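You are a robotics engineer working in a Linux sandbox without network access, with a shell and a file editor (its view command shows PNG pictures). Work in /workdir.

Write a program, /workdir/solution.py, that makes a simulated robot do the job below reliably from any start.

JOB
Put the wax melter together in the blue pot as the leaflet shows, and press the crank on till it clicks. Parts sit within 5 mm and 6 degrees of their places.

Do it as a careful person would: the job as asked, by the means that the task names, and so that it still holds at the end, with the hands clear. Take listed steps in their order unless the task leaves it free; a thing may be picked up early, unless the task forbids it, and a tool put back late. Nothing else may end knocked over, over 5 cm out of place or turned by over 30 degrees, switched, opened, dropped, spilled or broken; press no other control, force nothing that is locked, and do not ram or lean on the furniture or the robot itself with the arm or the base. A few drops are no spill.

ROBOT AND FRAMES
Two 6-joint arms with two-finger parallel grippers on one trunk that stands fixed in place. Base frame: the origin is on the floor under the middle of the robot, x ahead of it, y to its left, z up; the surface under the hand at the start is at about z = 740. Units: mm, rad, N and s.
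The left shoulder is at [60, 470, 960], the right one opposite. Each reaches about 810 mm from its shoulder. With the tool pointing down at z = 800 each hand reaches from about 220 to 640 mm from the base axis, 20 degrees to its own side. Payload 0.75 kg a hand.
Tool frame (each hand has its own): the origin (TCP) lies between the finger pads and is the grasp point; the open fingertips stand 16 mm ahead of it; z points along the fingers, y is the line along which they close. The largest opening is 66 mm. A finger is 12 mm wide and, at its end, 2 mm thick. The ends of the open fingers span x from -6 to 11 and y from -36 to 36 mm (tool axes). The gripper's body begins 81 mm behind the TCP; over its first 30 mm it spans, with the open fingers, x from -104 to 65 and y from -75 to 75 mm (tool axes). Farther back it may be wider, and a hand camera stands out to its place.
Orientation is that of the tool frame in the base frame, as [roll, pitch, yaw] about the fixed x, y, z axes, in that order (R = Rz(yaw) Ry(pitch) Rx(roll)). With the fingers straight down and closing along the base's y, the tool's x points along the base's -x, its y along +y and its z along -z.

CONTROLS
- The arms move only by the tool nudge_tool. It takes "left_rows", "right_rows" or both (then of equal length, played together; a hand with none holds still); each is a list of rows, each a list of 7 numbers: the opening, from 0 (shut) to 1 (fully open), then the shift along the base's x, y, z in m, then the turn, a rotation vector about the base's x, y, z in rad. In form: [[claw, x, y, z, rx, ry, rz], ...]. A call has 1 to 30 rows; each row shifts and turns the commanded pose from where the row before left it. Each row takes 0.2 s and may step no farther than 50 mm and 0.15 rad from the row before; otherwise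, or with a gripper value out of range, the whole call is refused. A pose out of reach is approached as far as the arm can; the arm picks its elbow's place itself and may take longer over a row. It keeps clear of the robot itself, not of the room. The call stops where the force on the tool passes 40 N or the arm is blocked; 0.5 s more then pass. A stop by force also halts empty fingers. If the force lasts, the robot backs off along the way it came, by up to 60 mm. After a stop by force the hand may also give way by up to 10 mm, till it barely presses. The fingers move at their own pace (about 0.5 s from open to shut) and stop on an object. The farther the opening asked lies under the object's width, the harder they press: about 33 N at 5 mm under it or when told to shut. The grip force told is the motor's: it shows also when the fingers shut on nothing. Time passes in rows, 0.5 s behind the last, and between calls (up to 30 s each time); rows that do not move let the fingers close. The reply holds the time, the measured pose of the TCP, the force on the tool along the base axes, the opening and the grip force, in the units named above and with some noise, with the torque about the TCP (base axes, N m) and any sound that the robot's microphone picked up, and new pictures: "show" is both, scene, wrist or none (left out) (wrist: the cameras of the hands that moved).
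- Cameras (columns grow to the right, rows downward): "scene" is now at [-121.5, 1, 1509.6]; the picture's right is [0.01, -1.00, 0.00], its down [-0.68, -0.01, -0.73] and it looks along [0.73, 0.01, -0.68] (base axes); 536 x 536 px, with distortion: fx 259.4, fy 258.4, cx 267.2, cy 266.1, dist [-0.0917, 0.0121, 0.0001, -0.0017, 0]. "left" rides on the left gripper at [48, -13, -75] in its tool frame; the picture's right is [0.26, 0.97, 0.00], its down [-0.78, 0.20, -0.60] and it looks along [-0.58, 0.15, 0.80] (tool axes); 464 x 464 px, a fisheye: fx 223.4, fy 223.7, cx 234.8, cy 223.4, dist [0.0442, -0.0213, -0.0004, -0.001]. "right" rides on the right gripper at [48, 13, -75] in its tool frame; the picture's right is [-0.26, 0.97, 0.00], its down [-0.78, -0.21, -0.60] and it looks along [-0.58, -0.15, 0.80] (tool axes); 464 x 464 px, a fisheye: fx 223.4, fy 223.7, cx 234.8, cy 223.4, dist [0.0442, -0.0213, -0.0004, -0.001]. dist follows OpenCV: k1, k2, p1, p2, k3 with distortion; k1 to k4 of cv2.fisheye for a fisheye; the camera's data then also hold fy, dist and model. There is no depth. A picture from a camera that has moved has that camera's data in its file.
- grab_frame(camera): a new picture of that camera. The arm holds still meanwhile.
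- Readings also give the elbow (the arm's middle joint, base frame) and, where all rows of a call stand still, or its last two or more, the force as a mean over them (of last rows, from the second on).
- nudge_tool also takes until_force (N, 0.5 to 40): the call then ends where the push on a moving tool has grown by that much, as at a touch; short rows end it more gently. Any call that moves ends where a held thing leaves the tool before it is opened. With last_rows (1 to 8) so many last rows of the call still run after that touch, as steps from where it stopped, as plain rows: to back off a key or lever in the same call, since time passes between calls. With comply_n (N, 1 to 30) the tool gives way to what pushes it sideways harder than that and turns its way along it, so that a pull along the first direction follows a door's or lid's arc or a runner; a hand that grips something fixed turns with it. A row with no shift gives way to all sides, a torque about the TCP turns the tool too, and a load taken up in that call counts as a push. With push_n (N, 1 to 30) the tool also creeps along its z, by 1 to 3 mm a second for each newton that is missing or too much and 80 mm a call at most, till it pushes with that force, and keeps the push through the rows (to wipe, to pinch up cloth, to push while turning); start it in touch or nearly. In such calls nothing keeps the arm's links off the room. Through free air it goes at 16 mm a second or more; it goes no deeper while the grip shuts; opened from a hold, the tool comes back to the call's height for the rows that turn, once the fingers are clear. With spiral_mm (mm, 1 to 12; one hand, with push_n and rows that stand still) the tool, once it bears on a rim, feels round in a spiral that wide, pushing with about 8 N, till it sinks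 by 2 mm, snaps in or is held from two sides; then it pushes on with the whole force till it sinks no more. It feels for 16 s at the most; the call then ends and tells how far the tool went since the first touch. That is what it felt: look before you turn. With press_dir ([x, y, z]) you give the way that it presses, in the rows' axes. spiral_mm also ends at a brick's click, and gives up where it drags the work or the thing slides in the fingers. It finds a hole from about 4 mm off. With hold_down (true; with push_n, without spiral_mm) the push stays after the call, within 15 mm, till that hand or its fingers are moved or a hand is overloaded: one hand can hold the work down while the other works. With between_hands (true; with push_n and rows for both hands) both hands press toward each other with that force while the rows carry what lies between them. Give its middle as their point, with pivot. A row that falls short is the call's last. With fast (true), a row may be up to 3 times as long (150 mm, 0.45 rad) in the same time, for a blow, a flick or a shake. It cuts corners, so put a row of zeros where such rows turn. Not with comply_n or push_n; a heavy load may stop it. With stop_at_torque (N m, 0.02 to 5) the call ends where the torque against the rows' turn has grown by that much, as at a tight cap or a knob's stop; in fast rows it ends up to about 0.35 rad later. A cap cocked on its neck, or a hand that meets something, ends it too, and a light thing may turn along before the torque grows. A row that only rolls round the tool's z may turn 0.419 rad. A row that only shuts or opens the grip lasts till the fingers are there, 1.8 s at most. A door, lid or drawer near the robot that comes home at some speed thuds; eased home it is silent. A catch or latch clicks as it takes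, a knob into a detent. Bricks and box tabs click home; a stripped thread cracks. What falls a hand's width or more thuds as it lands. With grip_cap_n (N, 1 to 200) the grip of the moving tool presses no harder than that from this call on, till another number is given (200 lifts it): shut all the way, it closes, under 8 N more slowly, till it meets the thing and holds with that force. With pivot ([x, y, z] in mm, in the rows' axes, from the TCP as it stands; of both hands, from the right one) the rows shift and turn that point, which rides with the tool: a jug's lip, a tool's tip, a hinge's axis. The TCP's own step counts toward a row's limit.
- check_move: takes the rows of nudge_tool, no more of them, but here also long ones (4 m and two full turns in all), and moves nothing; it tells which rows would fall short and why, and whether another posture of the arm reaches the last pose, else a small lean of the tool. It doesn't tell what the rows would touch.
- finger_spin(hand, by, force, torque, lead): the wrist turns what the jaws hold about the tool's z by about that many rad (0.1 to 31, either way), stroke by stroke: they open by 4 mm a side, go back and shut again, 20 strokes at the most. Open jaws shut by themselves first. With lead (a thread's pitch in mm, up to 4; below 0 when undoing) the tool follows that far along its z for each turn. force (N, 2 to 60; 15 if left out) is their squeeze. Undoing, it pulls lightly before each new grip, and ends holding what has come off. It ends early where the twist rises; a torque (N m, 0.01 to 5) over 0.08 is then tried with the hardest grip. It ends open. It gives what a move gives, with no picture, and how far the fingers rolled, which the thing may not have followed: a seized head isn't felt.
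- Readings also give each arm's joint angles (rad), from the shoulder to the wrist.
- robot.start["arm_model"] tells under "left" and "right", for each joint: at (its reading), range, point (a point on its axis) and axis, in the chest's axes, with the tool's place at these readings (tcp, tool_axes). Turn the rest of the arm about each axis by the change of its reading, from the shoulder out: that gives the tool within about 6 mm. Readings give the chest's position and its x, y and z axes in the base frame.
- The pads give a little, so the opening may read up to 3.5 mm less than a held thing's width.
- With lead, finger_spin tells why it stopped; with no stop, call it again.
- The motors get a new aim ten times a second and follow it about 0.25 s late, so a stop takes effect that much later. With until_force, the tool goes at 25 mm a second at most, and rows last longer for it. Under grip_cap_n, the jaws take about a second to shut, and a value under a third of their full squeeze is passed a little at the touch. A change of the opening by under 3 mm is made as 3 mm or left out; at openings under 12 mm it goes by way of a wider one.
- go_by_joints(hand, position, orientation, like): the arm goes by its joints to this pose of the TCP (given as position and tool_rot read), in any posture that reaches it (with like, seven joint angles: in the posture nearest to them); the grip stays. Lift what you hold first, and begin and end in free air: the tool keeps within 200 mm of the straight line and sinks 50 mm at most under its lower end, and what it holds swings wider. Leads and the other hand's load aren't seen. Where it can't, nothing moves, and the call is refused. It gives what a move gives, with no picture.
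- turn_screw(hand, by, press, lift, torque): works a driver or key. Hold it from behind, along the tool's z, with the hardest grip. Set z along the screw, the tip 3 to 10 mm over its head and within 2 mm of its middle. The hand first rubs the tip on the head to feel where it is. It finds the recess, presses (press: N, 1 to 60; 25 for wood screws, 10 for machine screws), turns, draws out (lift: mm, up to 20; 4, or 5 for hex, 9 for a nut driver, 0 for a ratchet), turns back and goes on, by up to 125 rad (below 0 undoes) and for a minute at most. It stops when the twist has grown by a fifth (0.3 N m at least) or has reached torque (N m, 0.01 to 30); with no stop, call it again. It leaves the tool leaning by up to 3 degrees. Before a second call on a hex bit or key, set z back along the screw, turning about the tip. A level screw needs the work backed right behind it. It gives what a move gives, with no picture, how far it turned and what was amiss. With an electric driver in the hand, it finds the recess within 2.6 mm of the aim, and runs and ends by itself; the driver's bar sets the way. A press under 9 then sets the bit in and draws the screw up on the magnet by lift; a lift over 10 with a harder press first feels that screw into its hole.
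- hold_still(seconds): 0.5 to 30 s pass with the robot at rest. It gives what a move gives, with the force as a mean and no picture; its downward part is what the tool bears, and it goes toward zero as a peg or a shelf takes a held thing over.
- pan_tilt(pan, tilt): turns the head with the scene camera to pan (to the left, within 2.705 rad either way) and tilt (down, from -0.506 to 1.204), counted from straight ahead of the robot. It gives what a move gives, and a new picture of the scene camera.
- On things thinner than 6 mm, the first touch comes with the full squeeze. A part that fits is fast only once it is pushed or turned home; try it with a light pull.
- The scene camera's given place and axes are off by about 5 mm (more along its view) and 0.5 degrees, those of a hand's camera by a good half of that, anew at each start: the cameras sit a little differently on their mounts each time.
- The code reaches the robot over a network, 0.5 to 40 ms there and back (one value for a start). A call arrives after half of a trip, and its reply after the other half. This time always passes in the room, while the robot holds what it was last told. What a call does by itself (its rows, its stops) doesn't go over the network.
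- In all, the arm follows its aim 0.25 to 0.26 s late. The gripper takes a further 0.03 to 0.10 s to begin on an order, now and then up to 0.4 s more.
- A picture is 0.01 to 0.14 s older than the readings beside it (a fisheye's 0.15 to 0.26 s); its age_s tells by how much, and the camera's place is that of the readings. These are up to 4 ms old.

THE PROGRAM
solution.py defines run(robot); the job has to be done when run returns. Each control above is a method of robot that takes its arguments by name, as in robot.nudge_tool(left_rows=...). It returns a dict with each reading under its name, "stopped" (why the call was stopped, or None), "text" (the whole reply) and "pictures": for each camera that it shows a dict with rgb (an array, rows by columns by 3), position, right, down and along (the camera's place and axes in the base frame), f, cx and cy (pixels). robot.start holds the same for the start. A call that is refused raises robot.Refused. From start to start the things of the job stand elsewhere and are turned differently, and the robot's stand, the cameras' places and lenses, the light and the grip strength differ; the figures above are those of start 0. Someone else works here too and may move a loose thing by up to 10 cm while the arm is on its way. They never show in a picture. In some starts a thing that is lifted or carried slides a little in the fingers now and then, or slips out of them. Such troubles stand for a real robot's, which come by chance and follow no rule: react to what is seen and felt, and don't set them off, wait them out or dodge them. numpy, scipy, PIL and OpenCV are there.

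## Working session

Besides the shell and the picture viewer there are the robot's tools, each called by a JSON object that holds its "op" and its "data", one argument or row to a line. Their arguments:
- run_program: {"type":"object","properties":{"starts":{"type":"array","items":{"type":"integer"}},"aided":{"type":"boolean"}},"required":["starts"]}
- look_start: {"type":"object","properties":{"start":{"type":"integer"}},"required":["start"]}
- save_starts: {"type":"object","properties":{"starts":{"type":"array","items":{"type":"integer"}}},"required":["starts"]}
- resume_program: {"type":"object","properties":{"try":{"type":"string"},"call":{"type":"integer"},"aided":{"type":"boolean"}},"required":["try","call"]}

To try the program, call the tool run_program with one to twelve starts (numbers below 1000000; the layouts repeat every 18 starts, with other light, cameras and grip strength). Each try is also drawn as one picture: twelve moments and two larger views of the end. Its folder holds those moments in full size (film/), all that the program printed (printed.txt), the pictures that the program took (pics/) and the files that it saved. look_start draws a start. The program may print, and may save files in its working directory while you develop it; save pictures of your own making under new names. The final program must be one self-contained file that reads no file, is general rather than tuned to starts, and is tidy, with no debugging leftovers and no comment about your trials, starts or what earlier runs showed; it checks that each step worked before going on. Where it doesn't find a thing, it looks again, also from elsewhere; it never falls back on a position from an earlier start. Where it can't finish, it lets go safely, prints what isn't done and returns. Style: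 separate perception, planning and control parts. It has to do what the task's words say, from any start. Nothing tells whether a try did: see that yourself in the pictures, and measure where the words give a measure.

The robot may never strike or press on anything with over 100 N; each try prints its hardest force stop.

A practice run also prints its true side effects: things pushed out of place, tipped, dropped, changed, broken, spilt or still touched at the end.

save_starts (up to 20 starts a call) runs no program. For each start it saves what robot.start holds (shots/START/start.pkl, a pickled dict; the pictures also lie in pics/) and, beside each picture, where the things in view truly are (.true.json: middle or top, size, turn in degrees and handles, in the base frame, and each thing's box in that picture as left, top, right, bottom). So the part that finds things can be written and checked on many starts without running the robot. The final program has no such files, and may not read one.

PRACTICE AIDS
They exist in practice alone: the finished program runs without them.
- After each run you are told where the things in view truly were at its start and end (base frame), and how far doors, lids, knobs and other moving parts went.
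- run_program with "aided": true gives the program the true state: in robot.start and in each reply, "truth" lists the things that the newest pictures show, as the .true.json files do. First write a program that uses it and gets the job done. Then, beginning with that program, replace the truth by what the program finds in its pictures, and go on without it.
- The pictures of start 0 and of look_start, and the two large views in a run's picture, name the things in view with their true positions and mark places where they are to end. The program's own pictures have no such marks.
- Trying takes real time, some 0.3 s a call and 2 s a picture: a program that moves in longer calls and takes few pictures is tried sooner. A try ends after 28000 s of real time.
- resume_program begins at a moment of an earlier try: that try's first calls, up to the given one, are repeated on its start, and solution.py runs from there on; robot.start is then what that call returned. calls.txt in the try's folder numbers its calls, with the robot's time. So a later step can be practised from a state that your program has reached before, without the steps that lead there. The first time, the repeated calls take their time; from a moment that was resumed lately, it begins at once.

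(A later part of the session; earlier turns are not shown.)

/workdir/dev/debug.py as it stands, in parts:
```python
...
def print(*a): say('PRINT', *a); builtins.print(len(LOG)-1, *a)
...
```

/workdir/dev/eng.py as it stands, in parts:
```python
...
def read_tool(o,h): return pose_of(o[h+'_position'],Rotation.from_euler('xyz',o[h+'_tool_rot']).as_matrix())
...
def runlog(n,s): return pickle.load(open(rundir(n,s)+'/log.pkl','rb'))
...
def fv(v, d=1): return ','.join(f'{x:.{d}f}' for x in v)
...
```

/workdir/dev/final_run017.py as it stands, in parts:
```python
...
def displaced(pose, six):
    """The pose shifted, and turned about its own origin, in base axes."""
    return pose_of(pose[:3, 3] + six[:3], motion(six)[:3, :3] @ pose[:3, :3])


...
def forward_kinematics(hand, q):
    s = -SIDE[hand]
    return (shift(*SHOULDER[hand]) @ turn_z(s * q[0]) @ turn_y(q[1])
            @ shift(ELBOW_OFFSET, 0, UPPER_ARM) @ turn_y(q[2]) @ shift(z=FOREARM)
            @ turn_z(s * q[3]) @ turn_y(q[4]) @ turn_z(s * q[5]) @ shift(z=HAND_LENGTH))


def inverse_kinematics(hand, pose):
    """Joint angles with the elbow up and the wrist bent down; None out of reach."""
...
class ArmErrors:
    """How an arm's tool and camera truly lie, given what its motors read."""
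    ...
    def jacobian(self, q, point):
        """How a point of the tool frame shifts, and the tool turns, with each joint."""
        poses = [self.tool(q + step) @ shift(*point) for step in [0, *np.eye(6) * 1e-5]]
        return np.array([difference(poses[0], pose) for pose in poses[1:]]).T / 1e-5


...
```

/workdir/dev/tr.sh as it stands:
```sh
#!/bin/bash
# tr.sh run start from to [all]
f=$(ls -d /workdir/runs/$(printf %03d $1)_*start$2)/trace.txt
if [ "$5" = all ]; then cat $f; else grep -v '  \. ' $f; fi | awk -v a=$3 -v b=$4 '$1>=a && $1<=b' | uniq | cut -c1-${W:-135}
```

```bash
cd /workdir && W=160 dev/tr.sh 18 84 116 166 all | cut -c1-160; echo; W=160 dev/tr.sh 18 66 165 190 all
```

```text
116   see pot 0.73 (395.3,-10.1,741.9 y31.2 t0.3) T[392.6,-11.7,740 y31 t0]
116   see trivet 0.77 (395.1,-10.8,746.8 y31.3 t0.1) T[393.0,-12.0,745 y31 t0]
117    . l swing<travel at 571.9,337.9,881.2 e 0.4,3.7,-0.3 eq -7,3,-5,-0,8,2 bias 4,2,-4,-2,-0,2 F -5,1,1 w 66.1
119    . l swing<travel at 570.4,407.0,881.5 e 0.0,0.8,0.1 eq -2,-0,0,0,0,4 bias 5,2,-4,-2,-0,1 F 12,-2,0 w 66.1
120   see wax pot 0.73 (566.8,311.6,744.5 y0.9 t0.1) T[566.0,306.0,744 y0 t0]
122    . l slide<pick at 569.2,368.4,882.0 e -1.5,-2.5,0.9 eq 5,-7,9,1,-5,0 bias 3,4,-8,-2,1,1 F -10,3,0 w 23.4
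123    . l slide<pick at 570.8,369.4,852.7 e 0.1,-1.5,1.4 eq 3,-4,3,-1,-4,-1 bias 2,5,-8,-2,2,1 F 1,0,3 w 23.4
124    . l slide<settle at 571.2,369.9,839.1 e 0.5,-1.0,1.7 eq 2,-4,1,-1,-2,-0 bias 2,5,-8,-2,3,1 F 0,-1,2 w 23.4
125    . l creep<settle at 569.1,370.4,835.8 e -1.6,-0.5,-1.5 eq 0,1,4,4,1,-4 bias 2,5,-9,-3,2,2 F -10,2,1 w 23.4
126    . l creep<settle at 571.0,370.6,836.4 e 0.3,-0.2,-1.0 eq 0,4,-4,1,2,-1 bias 2,4,-9,-3,2,2 F -0,-0,-3 w 23.4
127 grip -> 2.8 32.8
128    . l slide<put_in at 569.3,371.8,864.3 e -1.7,1.1,-8.0 eq -1,16,-1,-2,3,-1 bias 2,-4,-8,-2,1,3 F 2,-1,-9 w 3.1
129    . l slide<travel at 569.5,372.0,984.2 e 0.3,0.2,-3.6 eq 0,7,1,-1,-1,1 bias 2,-6,-9,-2,1,2 F -4,-0,-8 w 3.1
130    . l swing<travel at 408.8,40.0,988.9 e -5.5,-6.3,1.1 eq 15,19,-40,-1,22,7 bias -6,-18,20,-2,-12,0 F -10,14,-8 w 3.1
131    . l slide<travel at 414.6,49.8,930.4 e 0.4,3.4,-6.5 eq -4,-4,30,-2,-17,-0 bias -5,-16,-0,-1,-2,1 F 12,-15,-4 w 3.1
132 held wax pot 0.76 shift -0.6,0.8,0.0 turn -1.3,0.0,0.7 (395.9,-2.8,836.3 y-14.3 t1.7) T[393.0,-6.0,831 y-14 t2]
134    . l slide<settle at 414.4,46.4,922.1 e 0.9,0.5,-0.8 eq -1,1,0,-3,-2,-1 bias -5,-17,-0,-1,-2,1 F 12,-14,-2 w 3.1
135    . l creep<settle at 414.5,46.3,921.8 e 0.9,0.3,-1.1 eq -1,1,2,-3,-4,1 bias -5,-17,-1,0,-1,0 F 9,-11,-4 w 3.1
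136    . l creep<settle at 414.8,46.5,921.9 e 1.2,0.4,-0.9 eq -1,2,-1,-4,-2,-1 bias -5,-18,-1,1,-0,1 F 11,-14,-4 w 3.1
137    . l creep<settle at 414.2,47.4,921.4 e 0.4,1.2,-1.4 eq -1,-2,9,-4,-6,1 bias -5,-17,-4,2,1,0 F 9,-11,-5 w 3.1
138    . l creep<settle at 413.5,46.2,923.3 e -0.1,-0.3,0.7 eq -0,-1,-0,2,-0,1 bias -5,-17,-4,1,1,-0 F 11,-13,-4 w 3.1
139    . l creep<enter at 414.7,46.2,922.2 e 0.7,-0.1,4.5 eq 0,-10,4,-4,-5,2 bias -5,-17,-4,1,1,-0 F -1,1,-3 w 3.1
140    . l creep<enter at 415.0,45.4,919.5 e 0.9,-0.5,7.6 eq 0,-20,12,-2,-14,2 bias -5,-17,-4,1,1,-0 F 1,-1,-1 w 3.1
141    . l creep<enter at 414.3,46.4,916.3 e 0.4,0.3,5.4 eq 0,-14,8,-2,-6,2 bias -5,-17,-4,1,1,-0 F 2,-3,-1 w 3.1
142    . l slide<settle at 413.8,48.7,922.7 e 0.3,2.8,-0.2 eq -2,-7,13,-4,-3,0 bias -4,-15,-10,2,2,-0 F -4,6,-5 w 3.1
143    . l creep<settle at 414.5,46.0,922.5 e 1.0,-0.6,-0.1 eq -1,-1,2,-0,-7,1 bias -4,-15,-11,3,4,-0 F 9,-10,-3 w 3.1
144    . l creep<settle at 413.7,47.4,921.8 e 0.1,0.8,-0.7 eq -1,-1,5,1,-2,0 bias -4,-15,-12,2,4,-0 F 8,-9,-4 w 3.1
145    . l creep<enter at 414.7,46.1,920.5 e 0.8,-0.5,3.0 eq -0,-6,1,-1,-4,1 bias -4,-15,-12,2,4,-0 F 3,-4,-2 w 3.1
146    . l creep<enter at 414.9,45.3,920.4 e 0.7,-1.0,8.7 eq 1,-17,2,-2,-4,3 bias -4,-15,-12,2,4,-0 F 1,-2,-1 w 3.1
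147    . l creep<enter at 415.2,45.1,919.6 e 1.1,-1.1,8.8 eq -0,-15,-1,-0,-3,1 bias -4,-15,-12,2,4,-0 F -0,-1,-1 w 3.1
147 enter False off 2.2,-2.4,1.5
147 PRINT lowered wax pot False off 2.4,-2.1,66.5,-0.9,-0.3,0.1
148    . l slide<travel at 414.6,47.3,993.6 e -0.6,2.2,6.8 eq -2,-21,16,-0,-4,3 bias -3,-2,-21,2,5,-1 F -11,13,-9 w 3.1
149    . l swing<travel at 413.7,46.1,990.0 e 0.2,0.1,3.3 eq -1,-8,4,3,-4,3 bias -3,1,-22,2,7,-2 F -6,8,-5 w 3.1
150    . l slide<travel at 412.9,47.6,932.5 e -0.6,1.6,-4.4 eq -1,1,12,-0,-5,-2 bias -3,1,-28,2,8,-1 F 11,-14,-3 w 3.1
151 held wax pot 0.74 shift -0.1,-0.1,-0.1 turn -0.2,-0.1,-0.2 (394.7,-7.4,839.9 y-13.6 t0.6) T[392.0,-10.0,836 y-14 t1]
153    . l slide<settle at 414.6,45.3,925.0 e 1.2,-0.8,2.2 eq 0,1,-10,-2,3,0 bias -3,0,-24,2,7,-1 F 6,-9,-2 w 3.1
154    . l creep<settle at 412.7,46.7,921.7 e -0.9,0.8,-1.3 eq 0,1,2,-0,4,1 bias -3,-0,-24,2,6,-2 F -9,11,-7 w 3.1
155    . l creep<settle at 414.0,45.8,922.4 e 0.5,-0.1,-0.6 eq -0,2,-2,-1,0,0 bias -3,-1,-23,3,6,-2 F -3,4,-7 w 3.1
156    . l creep<enter at 414.3,44.0,918.8 e 0.4,-1.5,0.7 eq 0,-2,1,3,-8,1 bias -3,-1,-23,3,6,-2 F -6,8,-4 w 3.1
157    . l creep<enter at 413.7,44.9,910.5 e -0.5,-0.2,-1.8 eq -0,5,-2,3,2,0 bias -3,-1,-23,3,6,-2 F -10,11,-5 w 3.1
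157 enter True off -1.0,-0.1,-8.7
158    . l slide<sink at 415.0,43.5,901.5 e 1.5,-1.7,3.2 eq 0,1,-12,-1,2,0 bias -3,-1,-23,3,6,-2 F 7,-10,-3 w 3.1
159    . l slide<sink at 414.4,44.1,886.2 e 1.0,-1.4,0.1 eq 1,2,-5,-1,-4,2 bias -3,-1,-23,3,6,-2 F 5,-7,-3 w 3.1
160    . l slide<sink at 414.1,44.3,876.8 e 0.8,-1.5,3.0 eq 1,-3,-4,0,-2,2 bias -3,-1,-23,3,6,-2 F 3,-4,-3 w 3.1
161    . l slide<settle at 413.5,44.9,863.5 e 0.2,-0.9,-0.4 eq 0,5,-8,1,4,0 bias -3,-2,-21,2,5,-2 F -5,5,-3 w 3.1
162    . l creep<enter at 413.6,44.9,858.6 e -0.1,-0.4,-0.4 eq 0,5,-9,1,7,0 bias -3,-2,-21,2,5,-2 F -9,12,-4 w 3.1
163    . l creep<enter at 414.4,44.7,855.3 e 0.4,-0.2,2.0 eq -0,-4,1,0,-2,-2 bias -3,-2,-21,2,5,-2 F -4,5,-2 w 3.1
163 enter True off 0.5,-0.5,-4.8
164    . l creep<sink at 414.7,45.0,854.4 e 0.6,0.1,3.1 eq -1,-7,2,-0,-0,-1 bias -3,-2,-21,2,5,-2 F -6,8,-1 w 3.1
164 lowered wax pot True off 0.9,-0.2,0.3,0.4,0.3,0.0
166    . l slide<back_off at 417.8,40.1,902.7 e 3.0,-2.4,7.2 eq -3,-6,-12,4,-3,-1 bias -2,-0,-15,1,5,-2 F 0,-1,-4 w 17.1

165    . r slide<settle at 409.4,-273.7,881.4 e 0.5,-0.5,1.0 eq -1,1,-5,-1,8,-1 bias 1,1,1,1,-3,1 F 1,0,3 w 27.9
166 grip -> 6.7 30.9
167    . r slide<put_in at 409.4,-273.8,915.1 e -0.3,-0.3,-2.3 eq 1,5,1,-3,-0,2 bias 1,-1,1,2,-3,0 F -0,0,-6 w 6.9
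168    . r slide<travel at 408.9,-274.1,1007.4 e -0.5,-0.3,-1.1 eq -0,3,-0,0,4,-4 bias 1,-1,1,2,-4,1 F -1,-1,-5 w 6.9
169    . r swing<travel at 400.3,-12.4,1008.0 e -3.4,1.5,-0.6 eq 6,-1,3,0,2,-1 bias -0,-1,0,2,-4,2 F -8,-12,-6 w 6.9
170    . r slide<travel at 404.1,-14.6,942.3 e 0.5,-0.7,0.1 eq -2,-4,7,1,-5,-0 bias 0,-0,-2,2,-3,2 F 1,2,2 w 6.9
171 held stirrer 0.52 shift -1.9,0.3,12.0 turn -0.0,1.8,-7.0 (401.1,-19.0,798.3 y35.7 t1.7) T[396.0,-20.0,788 y36 t1]
171   see pot 0.61 (401.9,-16.3,739.4 y28.3 t0.8) T[396.3,-18.2,740 y28 t0]
171   see wax pot 0.69 (402.9,-16.7,759.5 y-84.6 t0.7) T[398.0,-18.0,760 y-82 t0]
172    . r slide<settle at 404.2,-16.8,935.3 e -0.3,-0.0,-1.3 eq -1,3,-1,4,2,-1 bias 0,-1,-2,1,-3,2 F 10,14,0 w 6.9
173    . r creep<settle at 404.1,-17.2,935.3 e -0.6,-0.3,-1.3 eq 0,3,-1,0,4,2 bias 0,-2,-1,1,-4,2 F 3,4,-4 w 6.9
174    . r creep<settle at 404.7,-16.7,935.3 e 0.1,0.1,-1.3 eq -0,1,3,0,-3,2 bias 0,-2,-2,1,-3,1 F 5,6,-2 w 6.9
175    . r creep<enter at 405.7,-16.1,933.0 e 0.7,0.3,1.4 eq 0,-1,-3,-2,-0,2 bias 0,-2,-2,1,-3,1 F -1,-2,0 w 6.9
176    . r creep<enter at 406.2,-15.1,925.0 e 0.7,0.6,-0.6 eq -1,-0,3,1,-7,1 bias 0,-2,-2,1,-3,1 F -4,-6,-1 w 6.9
176 enter True off 0.9,1.1,-7.6
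177    . r slide<sink at 405.5,-15.7,918.2 e 0.1,0.2,3.4 eq 0,-2,-8,-1,8,1 bias 0,-2,-2,1,-3,1 F 9,12,2 w 6.9
178    . r slide<sink at 406.6,-14.4,918.4 e 2.1,2.1,13.8 eq -1,-22,-3,-0,-6,-0 bias 0,-2,-2,1,-3,1 F 6,8,8 w 6.9
178 PRINT lowered stirrer False off 4.9,5.7,10.8,1.4,-1.1,-0.0
179    . r slide<travel at 406.9,-14.2,987.5 e 0.3,0.2,0.2 eq -0,3,-7,-0,4,-0 bias 0,-3,-0,1,-4,1 F -9,-12,-5 w 6.9
180    . r swing<travel at 404.7,-16.9,986.7 e 0.2,-0.1,-0.6 eq -1,1,-0,2,0,-1 bias 0,-3,-0,0,-4,1 F -9,-14,-4 w 6.9
181    . r slide<travel at 404.4,-17.5,950.2 e -0.2,-0.7,-0.4 eq -2,-3,7,3,-3,-1 bias 1,-2,-2,-1,-4,2 F 10,14,1 w 6.9
182 held stirrer 0.75 shift 4.3,0.1,13.5 turn 0.5,0.3,-0.2 (400.5,-20.8,792.3 y28.4 t0.5) T[395.0,-22.0,796 y29 t1]
182   see pot 0.60 (401.9,-16.3,739.5 y28.0 t0.4) T[396.3,-18.2,740 y28 t0]
182   see wax pot 0.70 (403.0,-16.7,759.7 y-84.8 t0.3) T[398.0,-18.0,760 y-82 t0]
183    . r slide<settle at 406.0,-16.8,951.7 e -0.9,-1.7,1.1 eq 1,-10,15,-3,-4,3 bias 1,2,-10,0,-3,1 F -9,-11,-4 w 6.9
184    . r creep<settle at 406.5,-14.7,951.8 e 0.0,0.8,1.2 eq -0,-1,-1,4,-2,1 bias 1,3,-10,-1,-2,1 F -1,-0,1 w 6.9
185    . r creep<settle at 406.7,-15.5,951.6 e 0.1,0.0,0.9 eq 0,-3,3,-1,-3,2 bias 1,3,-11,-0,-1,0 F -4,-6,-2 w 6.9
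186    . r creep<enter at 407.7,-14.5,946.1 e 0.8,0.5,0.5 eq -0,1,-4,-1,-1,-0 bias 1,3,-11,-0,-1,0 F -5,-6,-1 w 6.9
187    . r creep<enter at 407.9,-14.0,937.5 e 0.4,0.2,-2.1 eq 0,5,-3,-2,0,1 bias 1,3,-11,-0,-1,0 F -8,-10,-3 w 6.9
187 enter True off 0.3,-0.2,-9.0
188    . r slide<sink at 407.9,-13.4,927.7 e 0.5,1.1,-0.4 eq -0,8,-13,3,6,-1 bias 1,3,-11,-0,-1,0 F 10,14,-0 w 6.9
189    . r slide<sink at 407.7,-13.9,918.1 e 0.6,1.1,-0.5 eq -0,3,-4,1,-2,0 bias 1,3,-11,-0,-1,0 F 7,9,0 w 6.9
189 lowered stirrer True off 0.8,1.6,-3.5,0.2,-0.1,-0.0
```

```bash
cd /workdir/dev && cat > t18.py <<'E'
from eng import *
n,s,h,a,b=int(sys.argv[1]),sys.argv[2],sys.argv[3],int(sys.argv[4]),int(sys.argv[5])
LOG,SNAP=runlog(n,s); E=ArmErrors(h)
C=forward_kinematics(h,inverse_kinematics(h,read_tool(LOG[0][2],h))-np.array([0,14,6,0,1,0])/1000); last=None
for i,(name,k,o) in enumerate(LOG[:b+1]):
    if name!='nudge_tool': continue
    for r in k.get(h+'_rows',[]): C=displaced(C,np.array(r[1:])*[1000,1000,1000,1,1,1])
    q=inverse_kinematics(h,read_tool(o,h))
    if i>=a:
        c=inverse_kinematics(h,C); J=E.jacobian(q,np.zeros(3)); tau=J[:3].T@np.array(o[h+'_ft_force'])/1000+J[3:].T@np.array(o[h+'_torque'])
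        print(i,'q',fv(q[:3],3),'dq',fv((q-last)[:3]*1e3,0),'lead',fv((c-q)*1e3,0),'tau',fv(tau[:3],1),'dz',fv(C[:3,3]-o[h+'_position']))
    last=q
E
python3 t18.py 18 84 left 124 166
```

```text
124 q 0.208,0.711,1.237 dq -1,19,13 lead -5,0,-11,-0,3,2 tau 0.5,-1.2,-0.8 dz 3.0,1.9,2.8
125 q 0.209,0.715,1.241 dq 0,4,4 lead 2,-3,-22,-7,4,9 tau -0.1,0.6,2.7 dz 6.5,-1.1,8.0
126 q 0.209,0.716,1.237 dq 0,1,-4 lead 2,-32,-16,-5,-0,7 tau 0.2,1.8,1.0 dz 8.3,-1.9,21.5
127 q 0.209,0.716,1.237 dq 1,0,-0 lead 1,-33,-15,-3,-1,6 tau 0.1,0.3,0.2 dz 8.3,-2.0,21.5
128 q 0.208,0.686,1.194 dq -1,-30,-43 lead 3,-45,-26,-1,2,3 tau 0.3,4.5,2.0 dz 10.2,-3.5,31.5
129 q 0.208,0.624,0.900 dq 0,-62,-294 lead 2,-36,-27,-1,5,-2 tau 0.6,4.0,2.9 dz 2.2,-1.5,27.0
130 q 0.904,0.834,0.500 dq 696,210,-400 lead -8,-34,13,0,-18,-1 tau -0.2,4.1,4.7 dz 3.9,2.3,14.9
131 q 0.885,0.770,0.817 dq -19,-65,317 lead -7,-50,-12,1,4,-3 tau 0.3,1.6,-2.6 dz 4.4,0.8,30.8
132 q 0.885,0.768,0.821 dq 0,-2,4 lead -7,-48,-16,1,7,-3 tau 0.3,0.8,-3.0 dz 4.6,0.6,31.2
134 q 0.883,0.761,0.861 dq -2,-7,40 lead -7,-54,-2,3,-2,5 tau -0.3,0.8,-3.1 dz 3.6,0.3,30.6
135 q 0.883,0.760,0.863 dq -1,-0,2 lead -4,-47,-12,4,4,-1 tau 0.3,1.7,-1.7 dz 3.2,-1.1,29.6
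136 q 0.882,0.761,0.862 dq -1,0,-1 lead -4,-50,-10,5,4,-1 tau 0.3,1.5,-2.5 dz 2.6,-1.1,30.7
137 q 0.881,0.757,0.871 dq -1,-4,9 lead -4,-45,-19,6,8,-1 tau 0.3,2.4,-1.5 dz 3.0,-2.0,30.7
138 q 0.881,0.754,0.870 dq -0,-3,-0 lead -4,-48,-14,1,1,-4 tau -0.0,1.8,-2.2 dz 4.0,-1.4,30.8
139 q 0.882,0.753,0.874 dq 0,-0,4 lead -5,-15,-18,4,5,-4 tau -0.1,1.8,1.3 dz 3.5,-1.3,13.7
140 q 0.882,0.752,0.886 dq 0,-2,12 lead -5,-5,-26,5,14,-5 tau 0.1,0.7,0.2 dz 3.1,-1.2,10.6
141 q 0.882,0.753,0.894 dq 0,1,8 lead -5,-11,-22,5,10,-4 tau -0.0,0.8,-0.2 dz 3.2,-1.4,12.7
142 q 0.882,0.753,0.874 dq 0,-0,-21 lead 1,-19,-35,5,7,1 tau -0.3,3.3,3.3 dz 2.9,-5.9,21.0
143 q 0.881,0.752,0.875 dq -1,-1,2 lead -4,-36,-22,4,8,-4 tau -0.4,1.4,-1.8 dz 3.3,-2.3,26.7
144 q 0.880,0.751,0.880 dq -1,-1,5 lead -2,-37,-25,3,9,-3 tau -0.2,1.9,-1.2 dz 3.5,-2.8,27.9
145 q 0.880,0.753,0.881 dq -0,2,1 lead -3,-17,-22,4,7,-4 tau -0.0,1.3,-0.2 dz 3.3,-2.3,16.5
146 q 0.881,0.752,0.882 dq 1,-1,2 lead -4,-7,-23,5,9,-5 tau 0.1,0.9,0.3 dz 3.4,-1.8,10.8
147 q 0.880,0.754,0.881 dq -0,2,-1 lead -3,-8,-21,3,10,-4 tau 0.3,0.8,0.4 dz 2.9,-1.3,10.7
148 q 0.879,0.757,0.630 dq -2,3,-251 lead -2,-2,-46,2,12,0 tau 0.3,4.4,5.3 dz 2.9,-2.7,15.1
149 q 0.883,0.779,0.600 dq 4,22,-29 lead 3,-2,-43,-2,13,-7 tau -0.2,2.7,3.1 dz 0.9,-3.5,14.0
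150 q 0.883,0.759,0.830 dq 0,-21,230 lead 0,-32,-35,1,10,-4 tau 0.1,1.4,-2.5 dz 3.1,-4.4,28.2
151 q 0.883,0.759,0.831 dq 0,0,1 lead 0,-32,-36,1,11,-4 tau -0.0,1.5,-2.3 dz 3.1,-4.4,28.4
153 q 0.883,0.759,0.855 dq -0,1,24 lead -3,-27,-19,6,3,-6 tau 0.4,1.0,-1.5 dz 2.9,-2.8,21.2
154 q 0.883,0.764,0.856 dq 0,5,2 lead -3,-10,-35,4,6,-2 tau 0.0,4.5,5.3 dz 4.8,-4.4,16.1
155 q 0.883,0.764,0.854 dq -0,-0,-2 lead -2,-36,-32,3,5,-3 tau -0.2,4.5,3.5 dz 4.6,-4.5,29.5
156 q 0.883,0.770,0.855 dq 0,6,1 lead -3,-8,-34,1,13,-3 tau -0.1,2.9,3.6 dz 4.2,-2.9,14.6
157 q 0.883,0.786,0.852 dq -0,16,-2 lead -2,-14,-31,-2,6,-3 tau 0.4,3.6,4.9 dz 5.2,-3.6,17.0
158 q 0.884,0.785,0.885 dq 1,-2,33 lead -3,-34,-13,4,3,-3 tau 0.3,1.2,-1.6 dz 3.2,-2.6,22.8
159 q 0.884,0.787,0.932 dq 0,2,47 lead -4,-26,-20,4,9,-6 tau 0.3,1.1,-1.0 dz 4.0,-2.9,20.5
160 q 0.884,0.784,0.969 dq -0,-3,37 lead -4,-18,-21,3,7,-8 tau -0.1,1.7,0.0 dz 4.8,-2.9,16.2
161 q 0.884,0.802,0.982 dq -0,18,12 lead -4,-14,-17,1,0,-6 tau 0.3,2.2,2.6 dz 5.0,-3.1,12.9
162 q 0.884,0.815,0.973 dq 0,13,-9 lead -3,-16,-22,0,-4,-1 tau -0.4,3.7,5.1 dz 6.2,-5.2,15.4
163 q 0.884,0.820,0.974 dq -0,5,1 lead -2,-6,-32,1,5,1 tau 0.0,2.1,2.5 dz 5.8,-5.5,13.0
164 q 0.883,0.821,0.976 dq -1,1,2 lead -2,-4,-33,3,4,1 tau -0.1,2.0,3.3 dz 5.5,-5.9,11.9
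165 q 0.882,0.822,0.970 dq -0,1,-6 lead -1,-5,-27,-6,6,1 tau 0.2,1.5,3.2 dz 5.4,-3.5,10.8
166 q 0.880,0.784,0.884 dq -3,-39,-86 lead 0,-32,-27,-2,10,2 tau 0.1,1.9,0.9 dz 3.6,-3.9,26.5
```

```bash
cd /workdir && cat build.sh && diff -r src dev/src_v6 && echo same; ./build.sh final; cmp solution.py dev/final_run017.py && echo identical; wc solution.py
```

```text
#!/bin/bash
# ./build.sh -> with tracing ; ./build.sh final -> clean
cd /workdir
if [ "$1" = final ]; then cat src/*.py > solution.py; else cat src/*.py dev/debug.py $@ > solution.py; fi
python3 -c "import solution" && wc -l solution.py; rm -rf __pycache__
same
1997 solution.py
identical
 1997 11180 91870 solution.py
```

```bash
cd /workdir && grep -n "def enter" -A70 src/g_control.py
```

```text
164:    def enter(self, pose, point):
165-        """Feel a held thing into the narrow place that it meets at pose; tells whether it is in."""
166-        if self.miss(pose, point)[2] < -26 and self.sink(raised(pose, 14), point) > 7:
167-            return False
168-        for _ in range(2):
169-            self.settle(raised(pose, 4), point)
170-            for depth in (1, 7, 8):
171-                self.creep(raised(pose, -depth), point, free=False)
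172-                if self.miss(pose, point)[2] > 3.5:
173-                    return True
174-        return False
175-
176-    def press(self, point, forces):
177-        """Bear down on a point of the tool frame with one force after the other, till something clicks."""
178-        q = self.q
179-        for force in forces:
180-            torques = -force * self.errors.jacobian(self.q, point)[2] / 1000
181-            self.follow([q], False, torques / STIFFNESS + (0, 0.012, 0.007, 0, 0, 0))
182-            if self.clicked:
183-                break
184-
185-    def relax(self):
186-        self.follow([self.q], free=False)
187-
188-    def back_off(self, way=(0, 0, 40)):
189-        self.slide(shift(*way) @ self.tool, 10)
190-
191-
192-def shove(starts, way):
193-    """Move both hands together by a way; each makes up for what it lags behind."""
194-    count = int(length(way) / 20) + 1
195-    aims, lags = {arm: arm.tool for arm in starts}, dict.fromkeys(starts, np.zeros(3))
196-    for share in [*np.linspace(0, 1, count + 1), 1]:
197-        goals = {arm: shift(*share * way) @ pose for arm, pose in starts.items()}
198-        last, aims = aims, {arm: shift(*lags[arm]) @ goals[arm] for arm in starts}
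199-        play({arm: arm.steps_along(arm.line(last[arm], aims[arm], 5)) for arm in starts})
200-        lags = {arm: 0.6 * (lags[arm] + arm.miss(goals[arm], PAD)) for arm in starts}
201-
202-
```

```bash
cd /workdir && cat src/a_geometry.py src/f_planning.py | head -520
```

```text
"""Put the wax melter together in the blue pot.

Each arm first learns its own errors from pictures of a tray.  The pot is then
drawn within reach, the parts go in in the leaflet's order, each checked by
eye, the crank is pressed till it clicks, and the pot is slid back.

The sections are geometry, shapes, perception, planning, control and the job.
Lengths are in mm, angles in rad, and a pose is a 4 x 4 matrix in the base
frame unless something else is said.
"""
import collections
import contextlib
import functools
import itertools
import math

import cv2
import numpy as np
from scipy.spatial import ConvexHull, cKDTree
from scipy.spatial.transform import Rotation

# =============================================================================
# Geometry
# =============================================================================

DEG = math.pi / 180
FULL_CIRCLE = np.arange(0, 360, 2) * DEG
TABLE_Z = 740.0
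TRAY_Z = TABLE_Z + 4.0
SIDE = {"left": 1.0, "right": -1.0}
SHOULDER = {hand: np.array([60.0, 470.0 * s, 960.0]) for hand, s in SIDE.items()}
ELBOW_OFFSET, UPPER_ARM, FOREARM, HAND_LENGTH = 59.5, 300.0, 300.0, 199.75
MIDDLE_POSTURE = np.array([0.5, 0.3, 1.4, 0.0, 1.4, 0.0])
FULL_OPENING = 66.0


def shift(x=0.0, y=0.0, z=0.0):
    return np.array([[1, 0, 0, x], [0, 1, 0, y], [0, 0, 1, z], [0, 0, 0, 1.0]])


def turn_x(angle):
    c, s = math.cos(angle), math.sin(angle)
    return np.array([[1, 0, 0, 0], [0, c, -s, 0], [0, s, c, 0], [0, 0, 0, 1.0]])


def turn_y(angle):
    c, s = math.cos(angle), math.sin(angle)
    return np.array([[c, 0, s, 0], [0, 1, 0, 0], [-s, 0, c, 0], [0, 0, 0, 1.0]])


def turn_z(angle):
    c, s = math.cos(angle), math.sin(angle)
    return np.array([[c, -s, 0, 0], [s, c, 0, 0], [0, 0, 1, 0], [0, 0, 0, 1.0]])


def pose_of(position, axes):
    pose = np.eye(4)
    pose[:3, :3], pose[:3, 3] = axes, position
    return pose


def motion(six):
    """The pose for a shift and a rotation vector."""
    return pose_of(six[:3], cv2.Rodrigues(np.array(six[3:], float))[0])


def inverse(pose):
    return pose_of(-pose[:3, 3] @ pose[:3, :3], pose[:3, :3].T)


def apply(pose, points):
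    return np.asarray(points, float) @ pose[:3, :3].T + pose[:3, 3]


def difference(start, end):
    """The shift and rotation vector, in base axes, from one pose to another."""
    turn = Rotation.from_matrix(end[:3, :3] @ start[:3, :3].T).as_rotvec()
    return np.concatenate([end[:3, 3] - start[:3, 3], turn])


def displaced(pose, six):
    """The pose shifted, and turned about its own origin, in base axes."""
    return pose_of(pose[:3, 3] + six[:3], motion(six)[:3, :3] @ pose[:3, :3])


def spun(pose, angle):
    return displaced(pose, np.array([0, 0, 0, 0, 0, angle]))


def raised(pose, height):
    return shift(z=height) @ pose


def at_height(pose, z):
    return raised(pose, z - pose[2, 3])


def length(vectors):
    return np.linalg.norm(vectors, axis=-1)


def unit(vectors):
    return vectors / (length(vectors)[..., None] + 1e-12)


def wrapped(angle, period=2 * math.pi):
    return (angle + period / 2) % period - period / 2


def bearing(vector):
    return math.atan2(vector[1], vector[0])


def yaw_of(pose):
    return bearing(pose[:2, 0])


def tilt_of(pose):
    return math.acos(np.clip(pose[2, 2], -1, 1))


def is_lying(pose):
    return tilt_of(pose) > 0.5


def is_level(pose):
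    return abs(pose[2, 2]) < 0.5


def upright(pose):
    return shift(*pose[:3, 3]) @ turn_z(yaw_of(pose))


def tool_pose(position, heading, lean=0.0):
    """Fingers down, the camera looking along heading, the tips leant that way."""
    return shift(*position) @ turn_z(heading) @ turn_y(math.pi - lean)


def outward(hand, point):
    """The bearing of a point from a shoulder."""
    return bearing(np.asarray(point[:2]) - SHOULDER[hand][:2])


def forward_kinematics(hand, q):
    s = -SIDE[hand]
    return (shift(*SHOULDER[hand]) @ turn_z(s * q[0]) @ turn_y(q[1])
            @ shift(ELBOW_OFFSET, 0, UPPER_ARM) @ turn_y(q[2]) @ shift(z=FOREARM)
            @ turn_z(s * q[3]) @ turn_y(q[4]) @ turn_z(s * q[5]) @ shift(z=HAND_LENGTH))


def inverse_kinematics(hand, pose):
    """Joint angles with the elbow up and the wrist bent down; None out of reach."""
    wrist = pose[:3, 3] - HAND_LENGTH * pose[:3, 2] - SHOULDER[hand]
    upper, kink = math.hypot(ELBOW_OFFSET, UPPER_ARM), math.atan2(ELBOW_OFFSET, UPPER_ARM)
    cosine = (wrist @ wrist - upper ** 2 - FOREARM ** 2) / (2 * upper * FOREARM)
    if abs(cosine) > 1.002:
        return None
    bend, waist = math.acos(np.clip(cosine, -1, 1)), bearing(wrist)
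    shoulder = (math.atan2(length(wrist[:2]), wrist[2]) - kink
                - math.atan2(FOREARM * math.sin(bend), upper + FOREARM * math.cos(bend)))
    m = (turn_z(waist) @ turn_y(shoulder + bend + kink)).T @ pose
    s = -SIDE[hand]
    return np.array([s * waist, shoulder, bend + kink, s * math.atan2(m[1, 2], m[0, 2]),
                     math.acos(np.clip(m[2, 2], -1, 1)), s * math.atan2(m[2, 1], -m[2, 0])])


# =============================================================================
# Planning
# =============================================================================


class Trouble(Exception):
    """A step cannot go on as planned."""


# The parts in their order, and the way in of each: the points, each on an
# earlier part, at which it enters something narrow, and last its seat.
FITTINGS = {
    "trivet": [("pot", (0, 0, z)) for z in (POT_HEIGHT, 5)],
    "wax pot": [("pot", (0, 0, z)) for z in (POT_HEIGHT, 26, 20)],
    "stirrer": [("wax pot", (0, 0, z)) for z in (29, 4)],
    "lid": [("stirrer", (0, 0, 136))] + [("wax pot", (0, 0, z)) for z in (105.5, 95, 88)],
    "strainer": [("lid", (0, PORT_Y, z)) for z in (LID_TOP, -8.6)],
    "stopper": [("strainer", (0, 0, z)) for z in (32, 23.6)],
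    "thermometer": [("lid", (0, BOSS_Y, z)) for z in (23.4, -35.3)],
    "crank": [("lid", (0, 0, z)) for z in (58, 48)],
}
# The height of each part that is pressed home, and the forces to try.
PRESSES = {"stopper": (22, (8, 13)), "crank": (21.2, (10, 16, 21, 26, 30, 33))}
ANY_TURN = ("wax pot", "strainer", "stopper")
WIDE = ("trivet", "wax pot", "lid")
SHOVE_GAP = 5.0
LEAST_ANGLES, GREATEST_ANGLES = (-0.45, -0.8, 0.43, -1.7, 0.25, -2.95), (2.0, 1.19, 2.6, 1.7, 2.13, 2.95)
AROUND = np.arange(-180, 180, 22.5) * DEG
ALONG, ACROSS = (0, math.pi), (-math.pi / 2, math.pi / 2)
LEANS = np.array([0] + [s * a for a in (4, 8, 12, 17, 23, 30, 37, 42, 46, 50, 60, 75, 90) for s in (1, -1)]) * DEG


def seat_height(name):
    if name == "pot":
        return TABLE_Z
    base, point = FITTINGS[name][-1]
    return seat_height(base) + point[2]


def holds_at(width, points, headings, frame=shift()):
    """Poses of the pads on a thing, each with the thing's width between them."""
    return [(frame @ tool_pose(point, heading), width) for point in points for heading in headings]


def on_wall(radius, z, angles):
    return [hold for angle in angles for hold in holds_at(3, [(radius, 0, z)], ACROSS, turn_z(angle))]


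RIM_HOLDS = on_wall(73.8, 77, [a for a in AROUND if abs(a) > 0.7])
HANDLE_HOLDS = holds_at(7.5, [(0, y, 68) for y in (-HANDLE_Y, HANDLE_Y)], ALONG)
HOLDS = {
    "trivet": holds_at(10, [(0, y, 7.5) for y in (0, -12, 12, -24, 24)], ACROSS),
    "wax pot": on_wall(59.1, 82, AROUND),
    "stirrer": holds_at(8, [(0, 0, 120)], AROUND),
    "lid": holds_at(20, [(0, 0, 33)], AROUND),
    "strainer": holds_at(40, [(0, 0, 27)], AROUND),
    "stopper": holds_at(14, [(0, 0, 19.7)], AROUND),
    "thermometer": holds_at(30, [(0, 0, 65)], AROUND),
    "crank": holds_at(20, [(0, 0, 11)], [a for a in AROUND if abs(math.sin(a)) < 0.6]),
}
LYING_HOLDS = {
    "stirrer": holds_at(8, [(x, 0, z) for x in (-3, 3) for z in (120, 110, 132, 65)], ALONG),
    "thermometer": HOLDS["thermometer"] + holds_at(30, [(0, 0, -61)], AROUND, turn_x(math.pi)),
    "strainer": holds_at(40, [(0, 0, 24)], AROUND[::2]),
    "stopper": holds_at(34, [(0, 0, 11)], ALONG) + holds_at(14, [(0, 0, 19.7)], ALONG),
    "crank": holds_at(16, [(KNOB_X, y, 25) for y in (-2, 2)], ACROSS)
    + [hold for s in (-1, 1) for hold in holds_at(9, [(-27, 5.2 * s, 0)], ALONG, turn_x(s * math.pi / 2))],
}

Transfer = collections.namedtuple("Transfer", "cost hand grasp width opening goal", defaults=[None] * 5)


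def awkwardness(errors, pose):
    """A cost for the arm's posture at a pose; infinite where it cannot go."""
    q = errors.angles(pose)
    if q is None or any(q < LEAST_ANGLES) or any(q > GREATEST_ANGLES):
        return math.inf
    return 8 * max(0.8 - q[2], 0) ** 2 + 0.05 * q[5] ** 2 + 5 * max(abs(q[5]) - 2.7, q[4] - 2.0, q[1] - 1.1, 0)


def within_reach(errors, pose):
    """The pose, leant outward as little as the arm needs to get there."""
    away = outward(errors.hand, pose[:3, 3])
    for lean in np.arange(0, 70, 2) * DEG:
        leant = displaced(pose, np.array([0, 0, 0, math.sin(away), -math.cos(away), 0]) * lean)
        q = errors.angles(leant)
        if q is not None and q[2] > LEAST_ANGLES[2] and q[4] < GREATEST_ANGLES[4]:
            return leant
    raise Trouble(f"a place is out of the {errors.hand} arm's reach")


def viewpoint(errors, target, roll, lean, z):
    """A pose at height z whose camera looks at the target, or as near to it as it can."""
    hand, target = errors.hand, np.array(target, float)
    for _ in range(40):
        pose = tool_pose(target, outward(hand, target) - SIDE[hand] * roll, lean)
        sight = pose[:3, :3] @ (-0.55, 0.15 * SIDE[hand], 0.82)
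        pose[:3, 3] += sight * (z - target[2]) / sight[2]
        if awkwardness(errors, pose) < math.inf:
            return pose
        away = target[:2] - SHOULDER[hand][:2]
        target[:2] += 15 * unit(away) * np.sign(400 - length(away))
    raise Trouble(f"the {hand} camera cannot be brought to bear")


@functools.lru_cache
def finger_sweep(way):
    """The room that a finger passes through as it opens by that way."""
    return [Convex(np.vstack([solid.corners, solid.corners + (0, way, 0)]), []) for solid in FINGER]


class Obstacles:
    """The edges of the things that stand about, as points."""

    def __init__(self, things):
        eye = np.array([999.0, 0, 0])
        groups = [apply(thing.pose, np.vstack(solid.edges(eye))[:, :3])
                  for thing in things if not thing.holder for solid in thing.solids if solid.edges(eye)]
        self.points = np.vstack(groups)
        self.starts = np.cumsum([0] + [len(group) for group in groups[:-1]])

    def crowding(self, pose, width=0, opening=0):
        """A cost for how near the hand comes to them, and to the floor, as it closes at a pose."""
        points = apply(inverse(pose), self.points)
        folded = np.column_stack([points[:, 0], abs(points[:, 1]) - width / 2, points[:, 2]])
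        gaps = np.min([solid.distances(points) for solid in HAND]
                      + [solid.distances(folded) for solid in finger_sweep((opening - width) / 2)], axis=0)
        floor = min(apply(pose, solid.corners)[:, 2].min() for solid in HAND) - TRAY_Z
        gaps = np.append(np.minimum.reduceat(gaps, self.starts), floor)
        tips = apply(pose, FINGER_BLADE)[:, 2].min() - TRAY_Z
        return (3 * np.clip(1 - gaps / 14, 0, None) ** 2 + 20 * (gaps < 0)).sum() + 0.3 * max(2.5 - tips, 0)

    def clear_height(self, start, end, load=None):
        """The height of the tool at which the hand and its load pass over them between two poses."""
        way, points = end[:2, 3] - start[:2, 3], self.points[:, :2] - start[:2, 3]
        share = np.clip(points @ way / (way @ way + 1e-6), 0, 1)
        aside = length(points - share[:, None] * way) - 15 - 0.7 * length(way) * share * (1 - share)
        corners = np.vstack([HAND_CORNERS] + ([apply(load.pose, load.points[::5])] if load else []))
        corners = np.vstack([corners @ pose[:3, :3].T for pose in (start, end)])
        tops = [self.points[aside < radius, 2].max(initial=TRAY_Z) for radius in length(corners[:, :2])]
        return (tops - corners[:, 2]).max() + 18

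    def room_at(self, point):
        return length(self.points[:, :2] - point[:2]).min()


def plan_transfer(errors, thing, goals, holds, lifts, obstacles):
    """The best grasp for bringing a thing to one of the goals.

    The arm has to reach it at both ends, and lifts[0] and lifts[1] above them.
    """
    def slant_and_cost(pose, lift):
        slant = math.pi - tilt_of(pose)
        return slant, max(awkwardness(errors, raised(pose, h)) for h in (0, lift)) if slant < 1 else math.inf

    best = Transfer(20)
    for lean in LEANS:
        options = []
        for hold, width in holds:
            grasp = hold @ turn_y(-lean) @ shift(*-PAD)
            slant, cost = slant_and_cost(thing.pose @ grasp, lifts[0])
            cost += length(hold[:2, 3]) / 40
            for goal in goals if cost + 5 * slant < best.cost else ():
                slant_there, there = slant_and_cost(goal @ grasp, lifts[1])
                there += 5 * max(slant, slant_there) + length(goal[:2, 3] - thing.position[:2]) / 300
                options += [Transfer(cost + there + more, errors.hand, grasp, width, width + gap, goal)
                            for gap, more in ((20, 0), (10, 3))]
        for plan in sorted(options, key=lambda plan: plan.cost)[:600]:
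            if plan.cost < best.cost:
                cost = plan.cost + sum(obstacles.crowding(pose @ plan.grasp, plan.width, plan.opening)
                                       for pose in (thing.pose, plan.goal))
                best = plan._replace(cost=cost) if cost < best.cost else best
    return best


def shoving_poses(errors, pot, way, with_pot, without_pot):
    """Poses from which shut fingers can push the pot; first those that push straight from the shoulder."""
    options = []
    for aside, z, lean in itertools.product(range(-28, 29, 4), (28, 42, 56, 70), (25, 32, 40)):
        heading = outward(errors.hand, pot.position + way / 2) + (aside + 4 * SIDE[errors.hand]) * DEG
        pose = (shift(*pot.position) @ turn_z(heading) @ shift(-POT_RADIUS - SHOVE_GAP - 4, 0, z - 3)
                @ tool_pose((0, 0, 0), 0, lean * DEG) @ shift(*-FINGERTIP))
        cost = (aside / 10) ** 2 + z / 70 + with_pot.crowding(pose) + without_pot.crowding(shift(*way / 2) @ pose)
        options.append((cost + max(awkwardness(errors, p) for p in (pose, shift(*way) @ pose)), pose))
    return [pose for cost, pose in sorted(options, key=lambda option: option[0])[:60] if cost < 20]


def floor_at(trays, point):
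    """The height of the tray or the table under a point."""
    inside = (all(abs(apply(inverse(tray.pose), point)[:2]) < TRAY_HALF) for tray in trays)
    return TRAY_Z if any(inside) else TABLE_Z


def free_spots(trays, obstacles, thing):
    """The roomiest places on the tray that is nearest to a thing."""
    tray = min(trays, key=lambda tray: length(tray.position - thing.position))
    spots = apply(at_height(tray.pose, TRAY_Z), grid((90, 30), (60, 30)))
    return sorted(spots, key=obstacles.room_at, reverse=True)[:6]


def placings(thing, pose, spots):
    """Poses like this one, turned all ways, with the thing's middle over each of the spots."""
    centred = shift(*-apply(pose, thing.middle)[:2]) @ pose
    return [shift(*spot[:2]) @ turn_z(yaw) @ centred for spot in spots for yaw in AROUND[::2]]


def work_spot(pot, trays):
    """The place between the trays where both arms reach down into the pot best."""
    corners = np.vstack([apply(tray.pose, grid(*zip(TRAY_HALF, TRAY_HALF))) for tray in trays])
    sides = ConvexHull(corners[:, :2]).equations
    spots = pot.position + grid((300, 4), (200, 4))
    free = (spots[:, :2] @ sides[:, :2].T + sides[:, 2]).max(axis=1) < -50
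    for tray in trays:
        free &= length(np.maximum(abs(apply(inverse(tray.pose), spots)[:, :2]) - TRAY_HALF, 0)) > 92
    if not free.any():
        raise Trouble("there is no room for the pot within reach")
    left, right = (length((spots - SHOULDER[hand])[:, :2]) for hand in ("left", "right"))
    cost = np.maximum(np.maximum(left - 20, right), 520) + 0.05 * length(spots - pot.position)
    return spots[np.where(free, cost, math.inf).argmin()]
```

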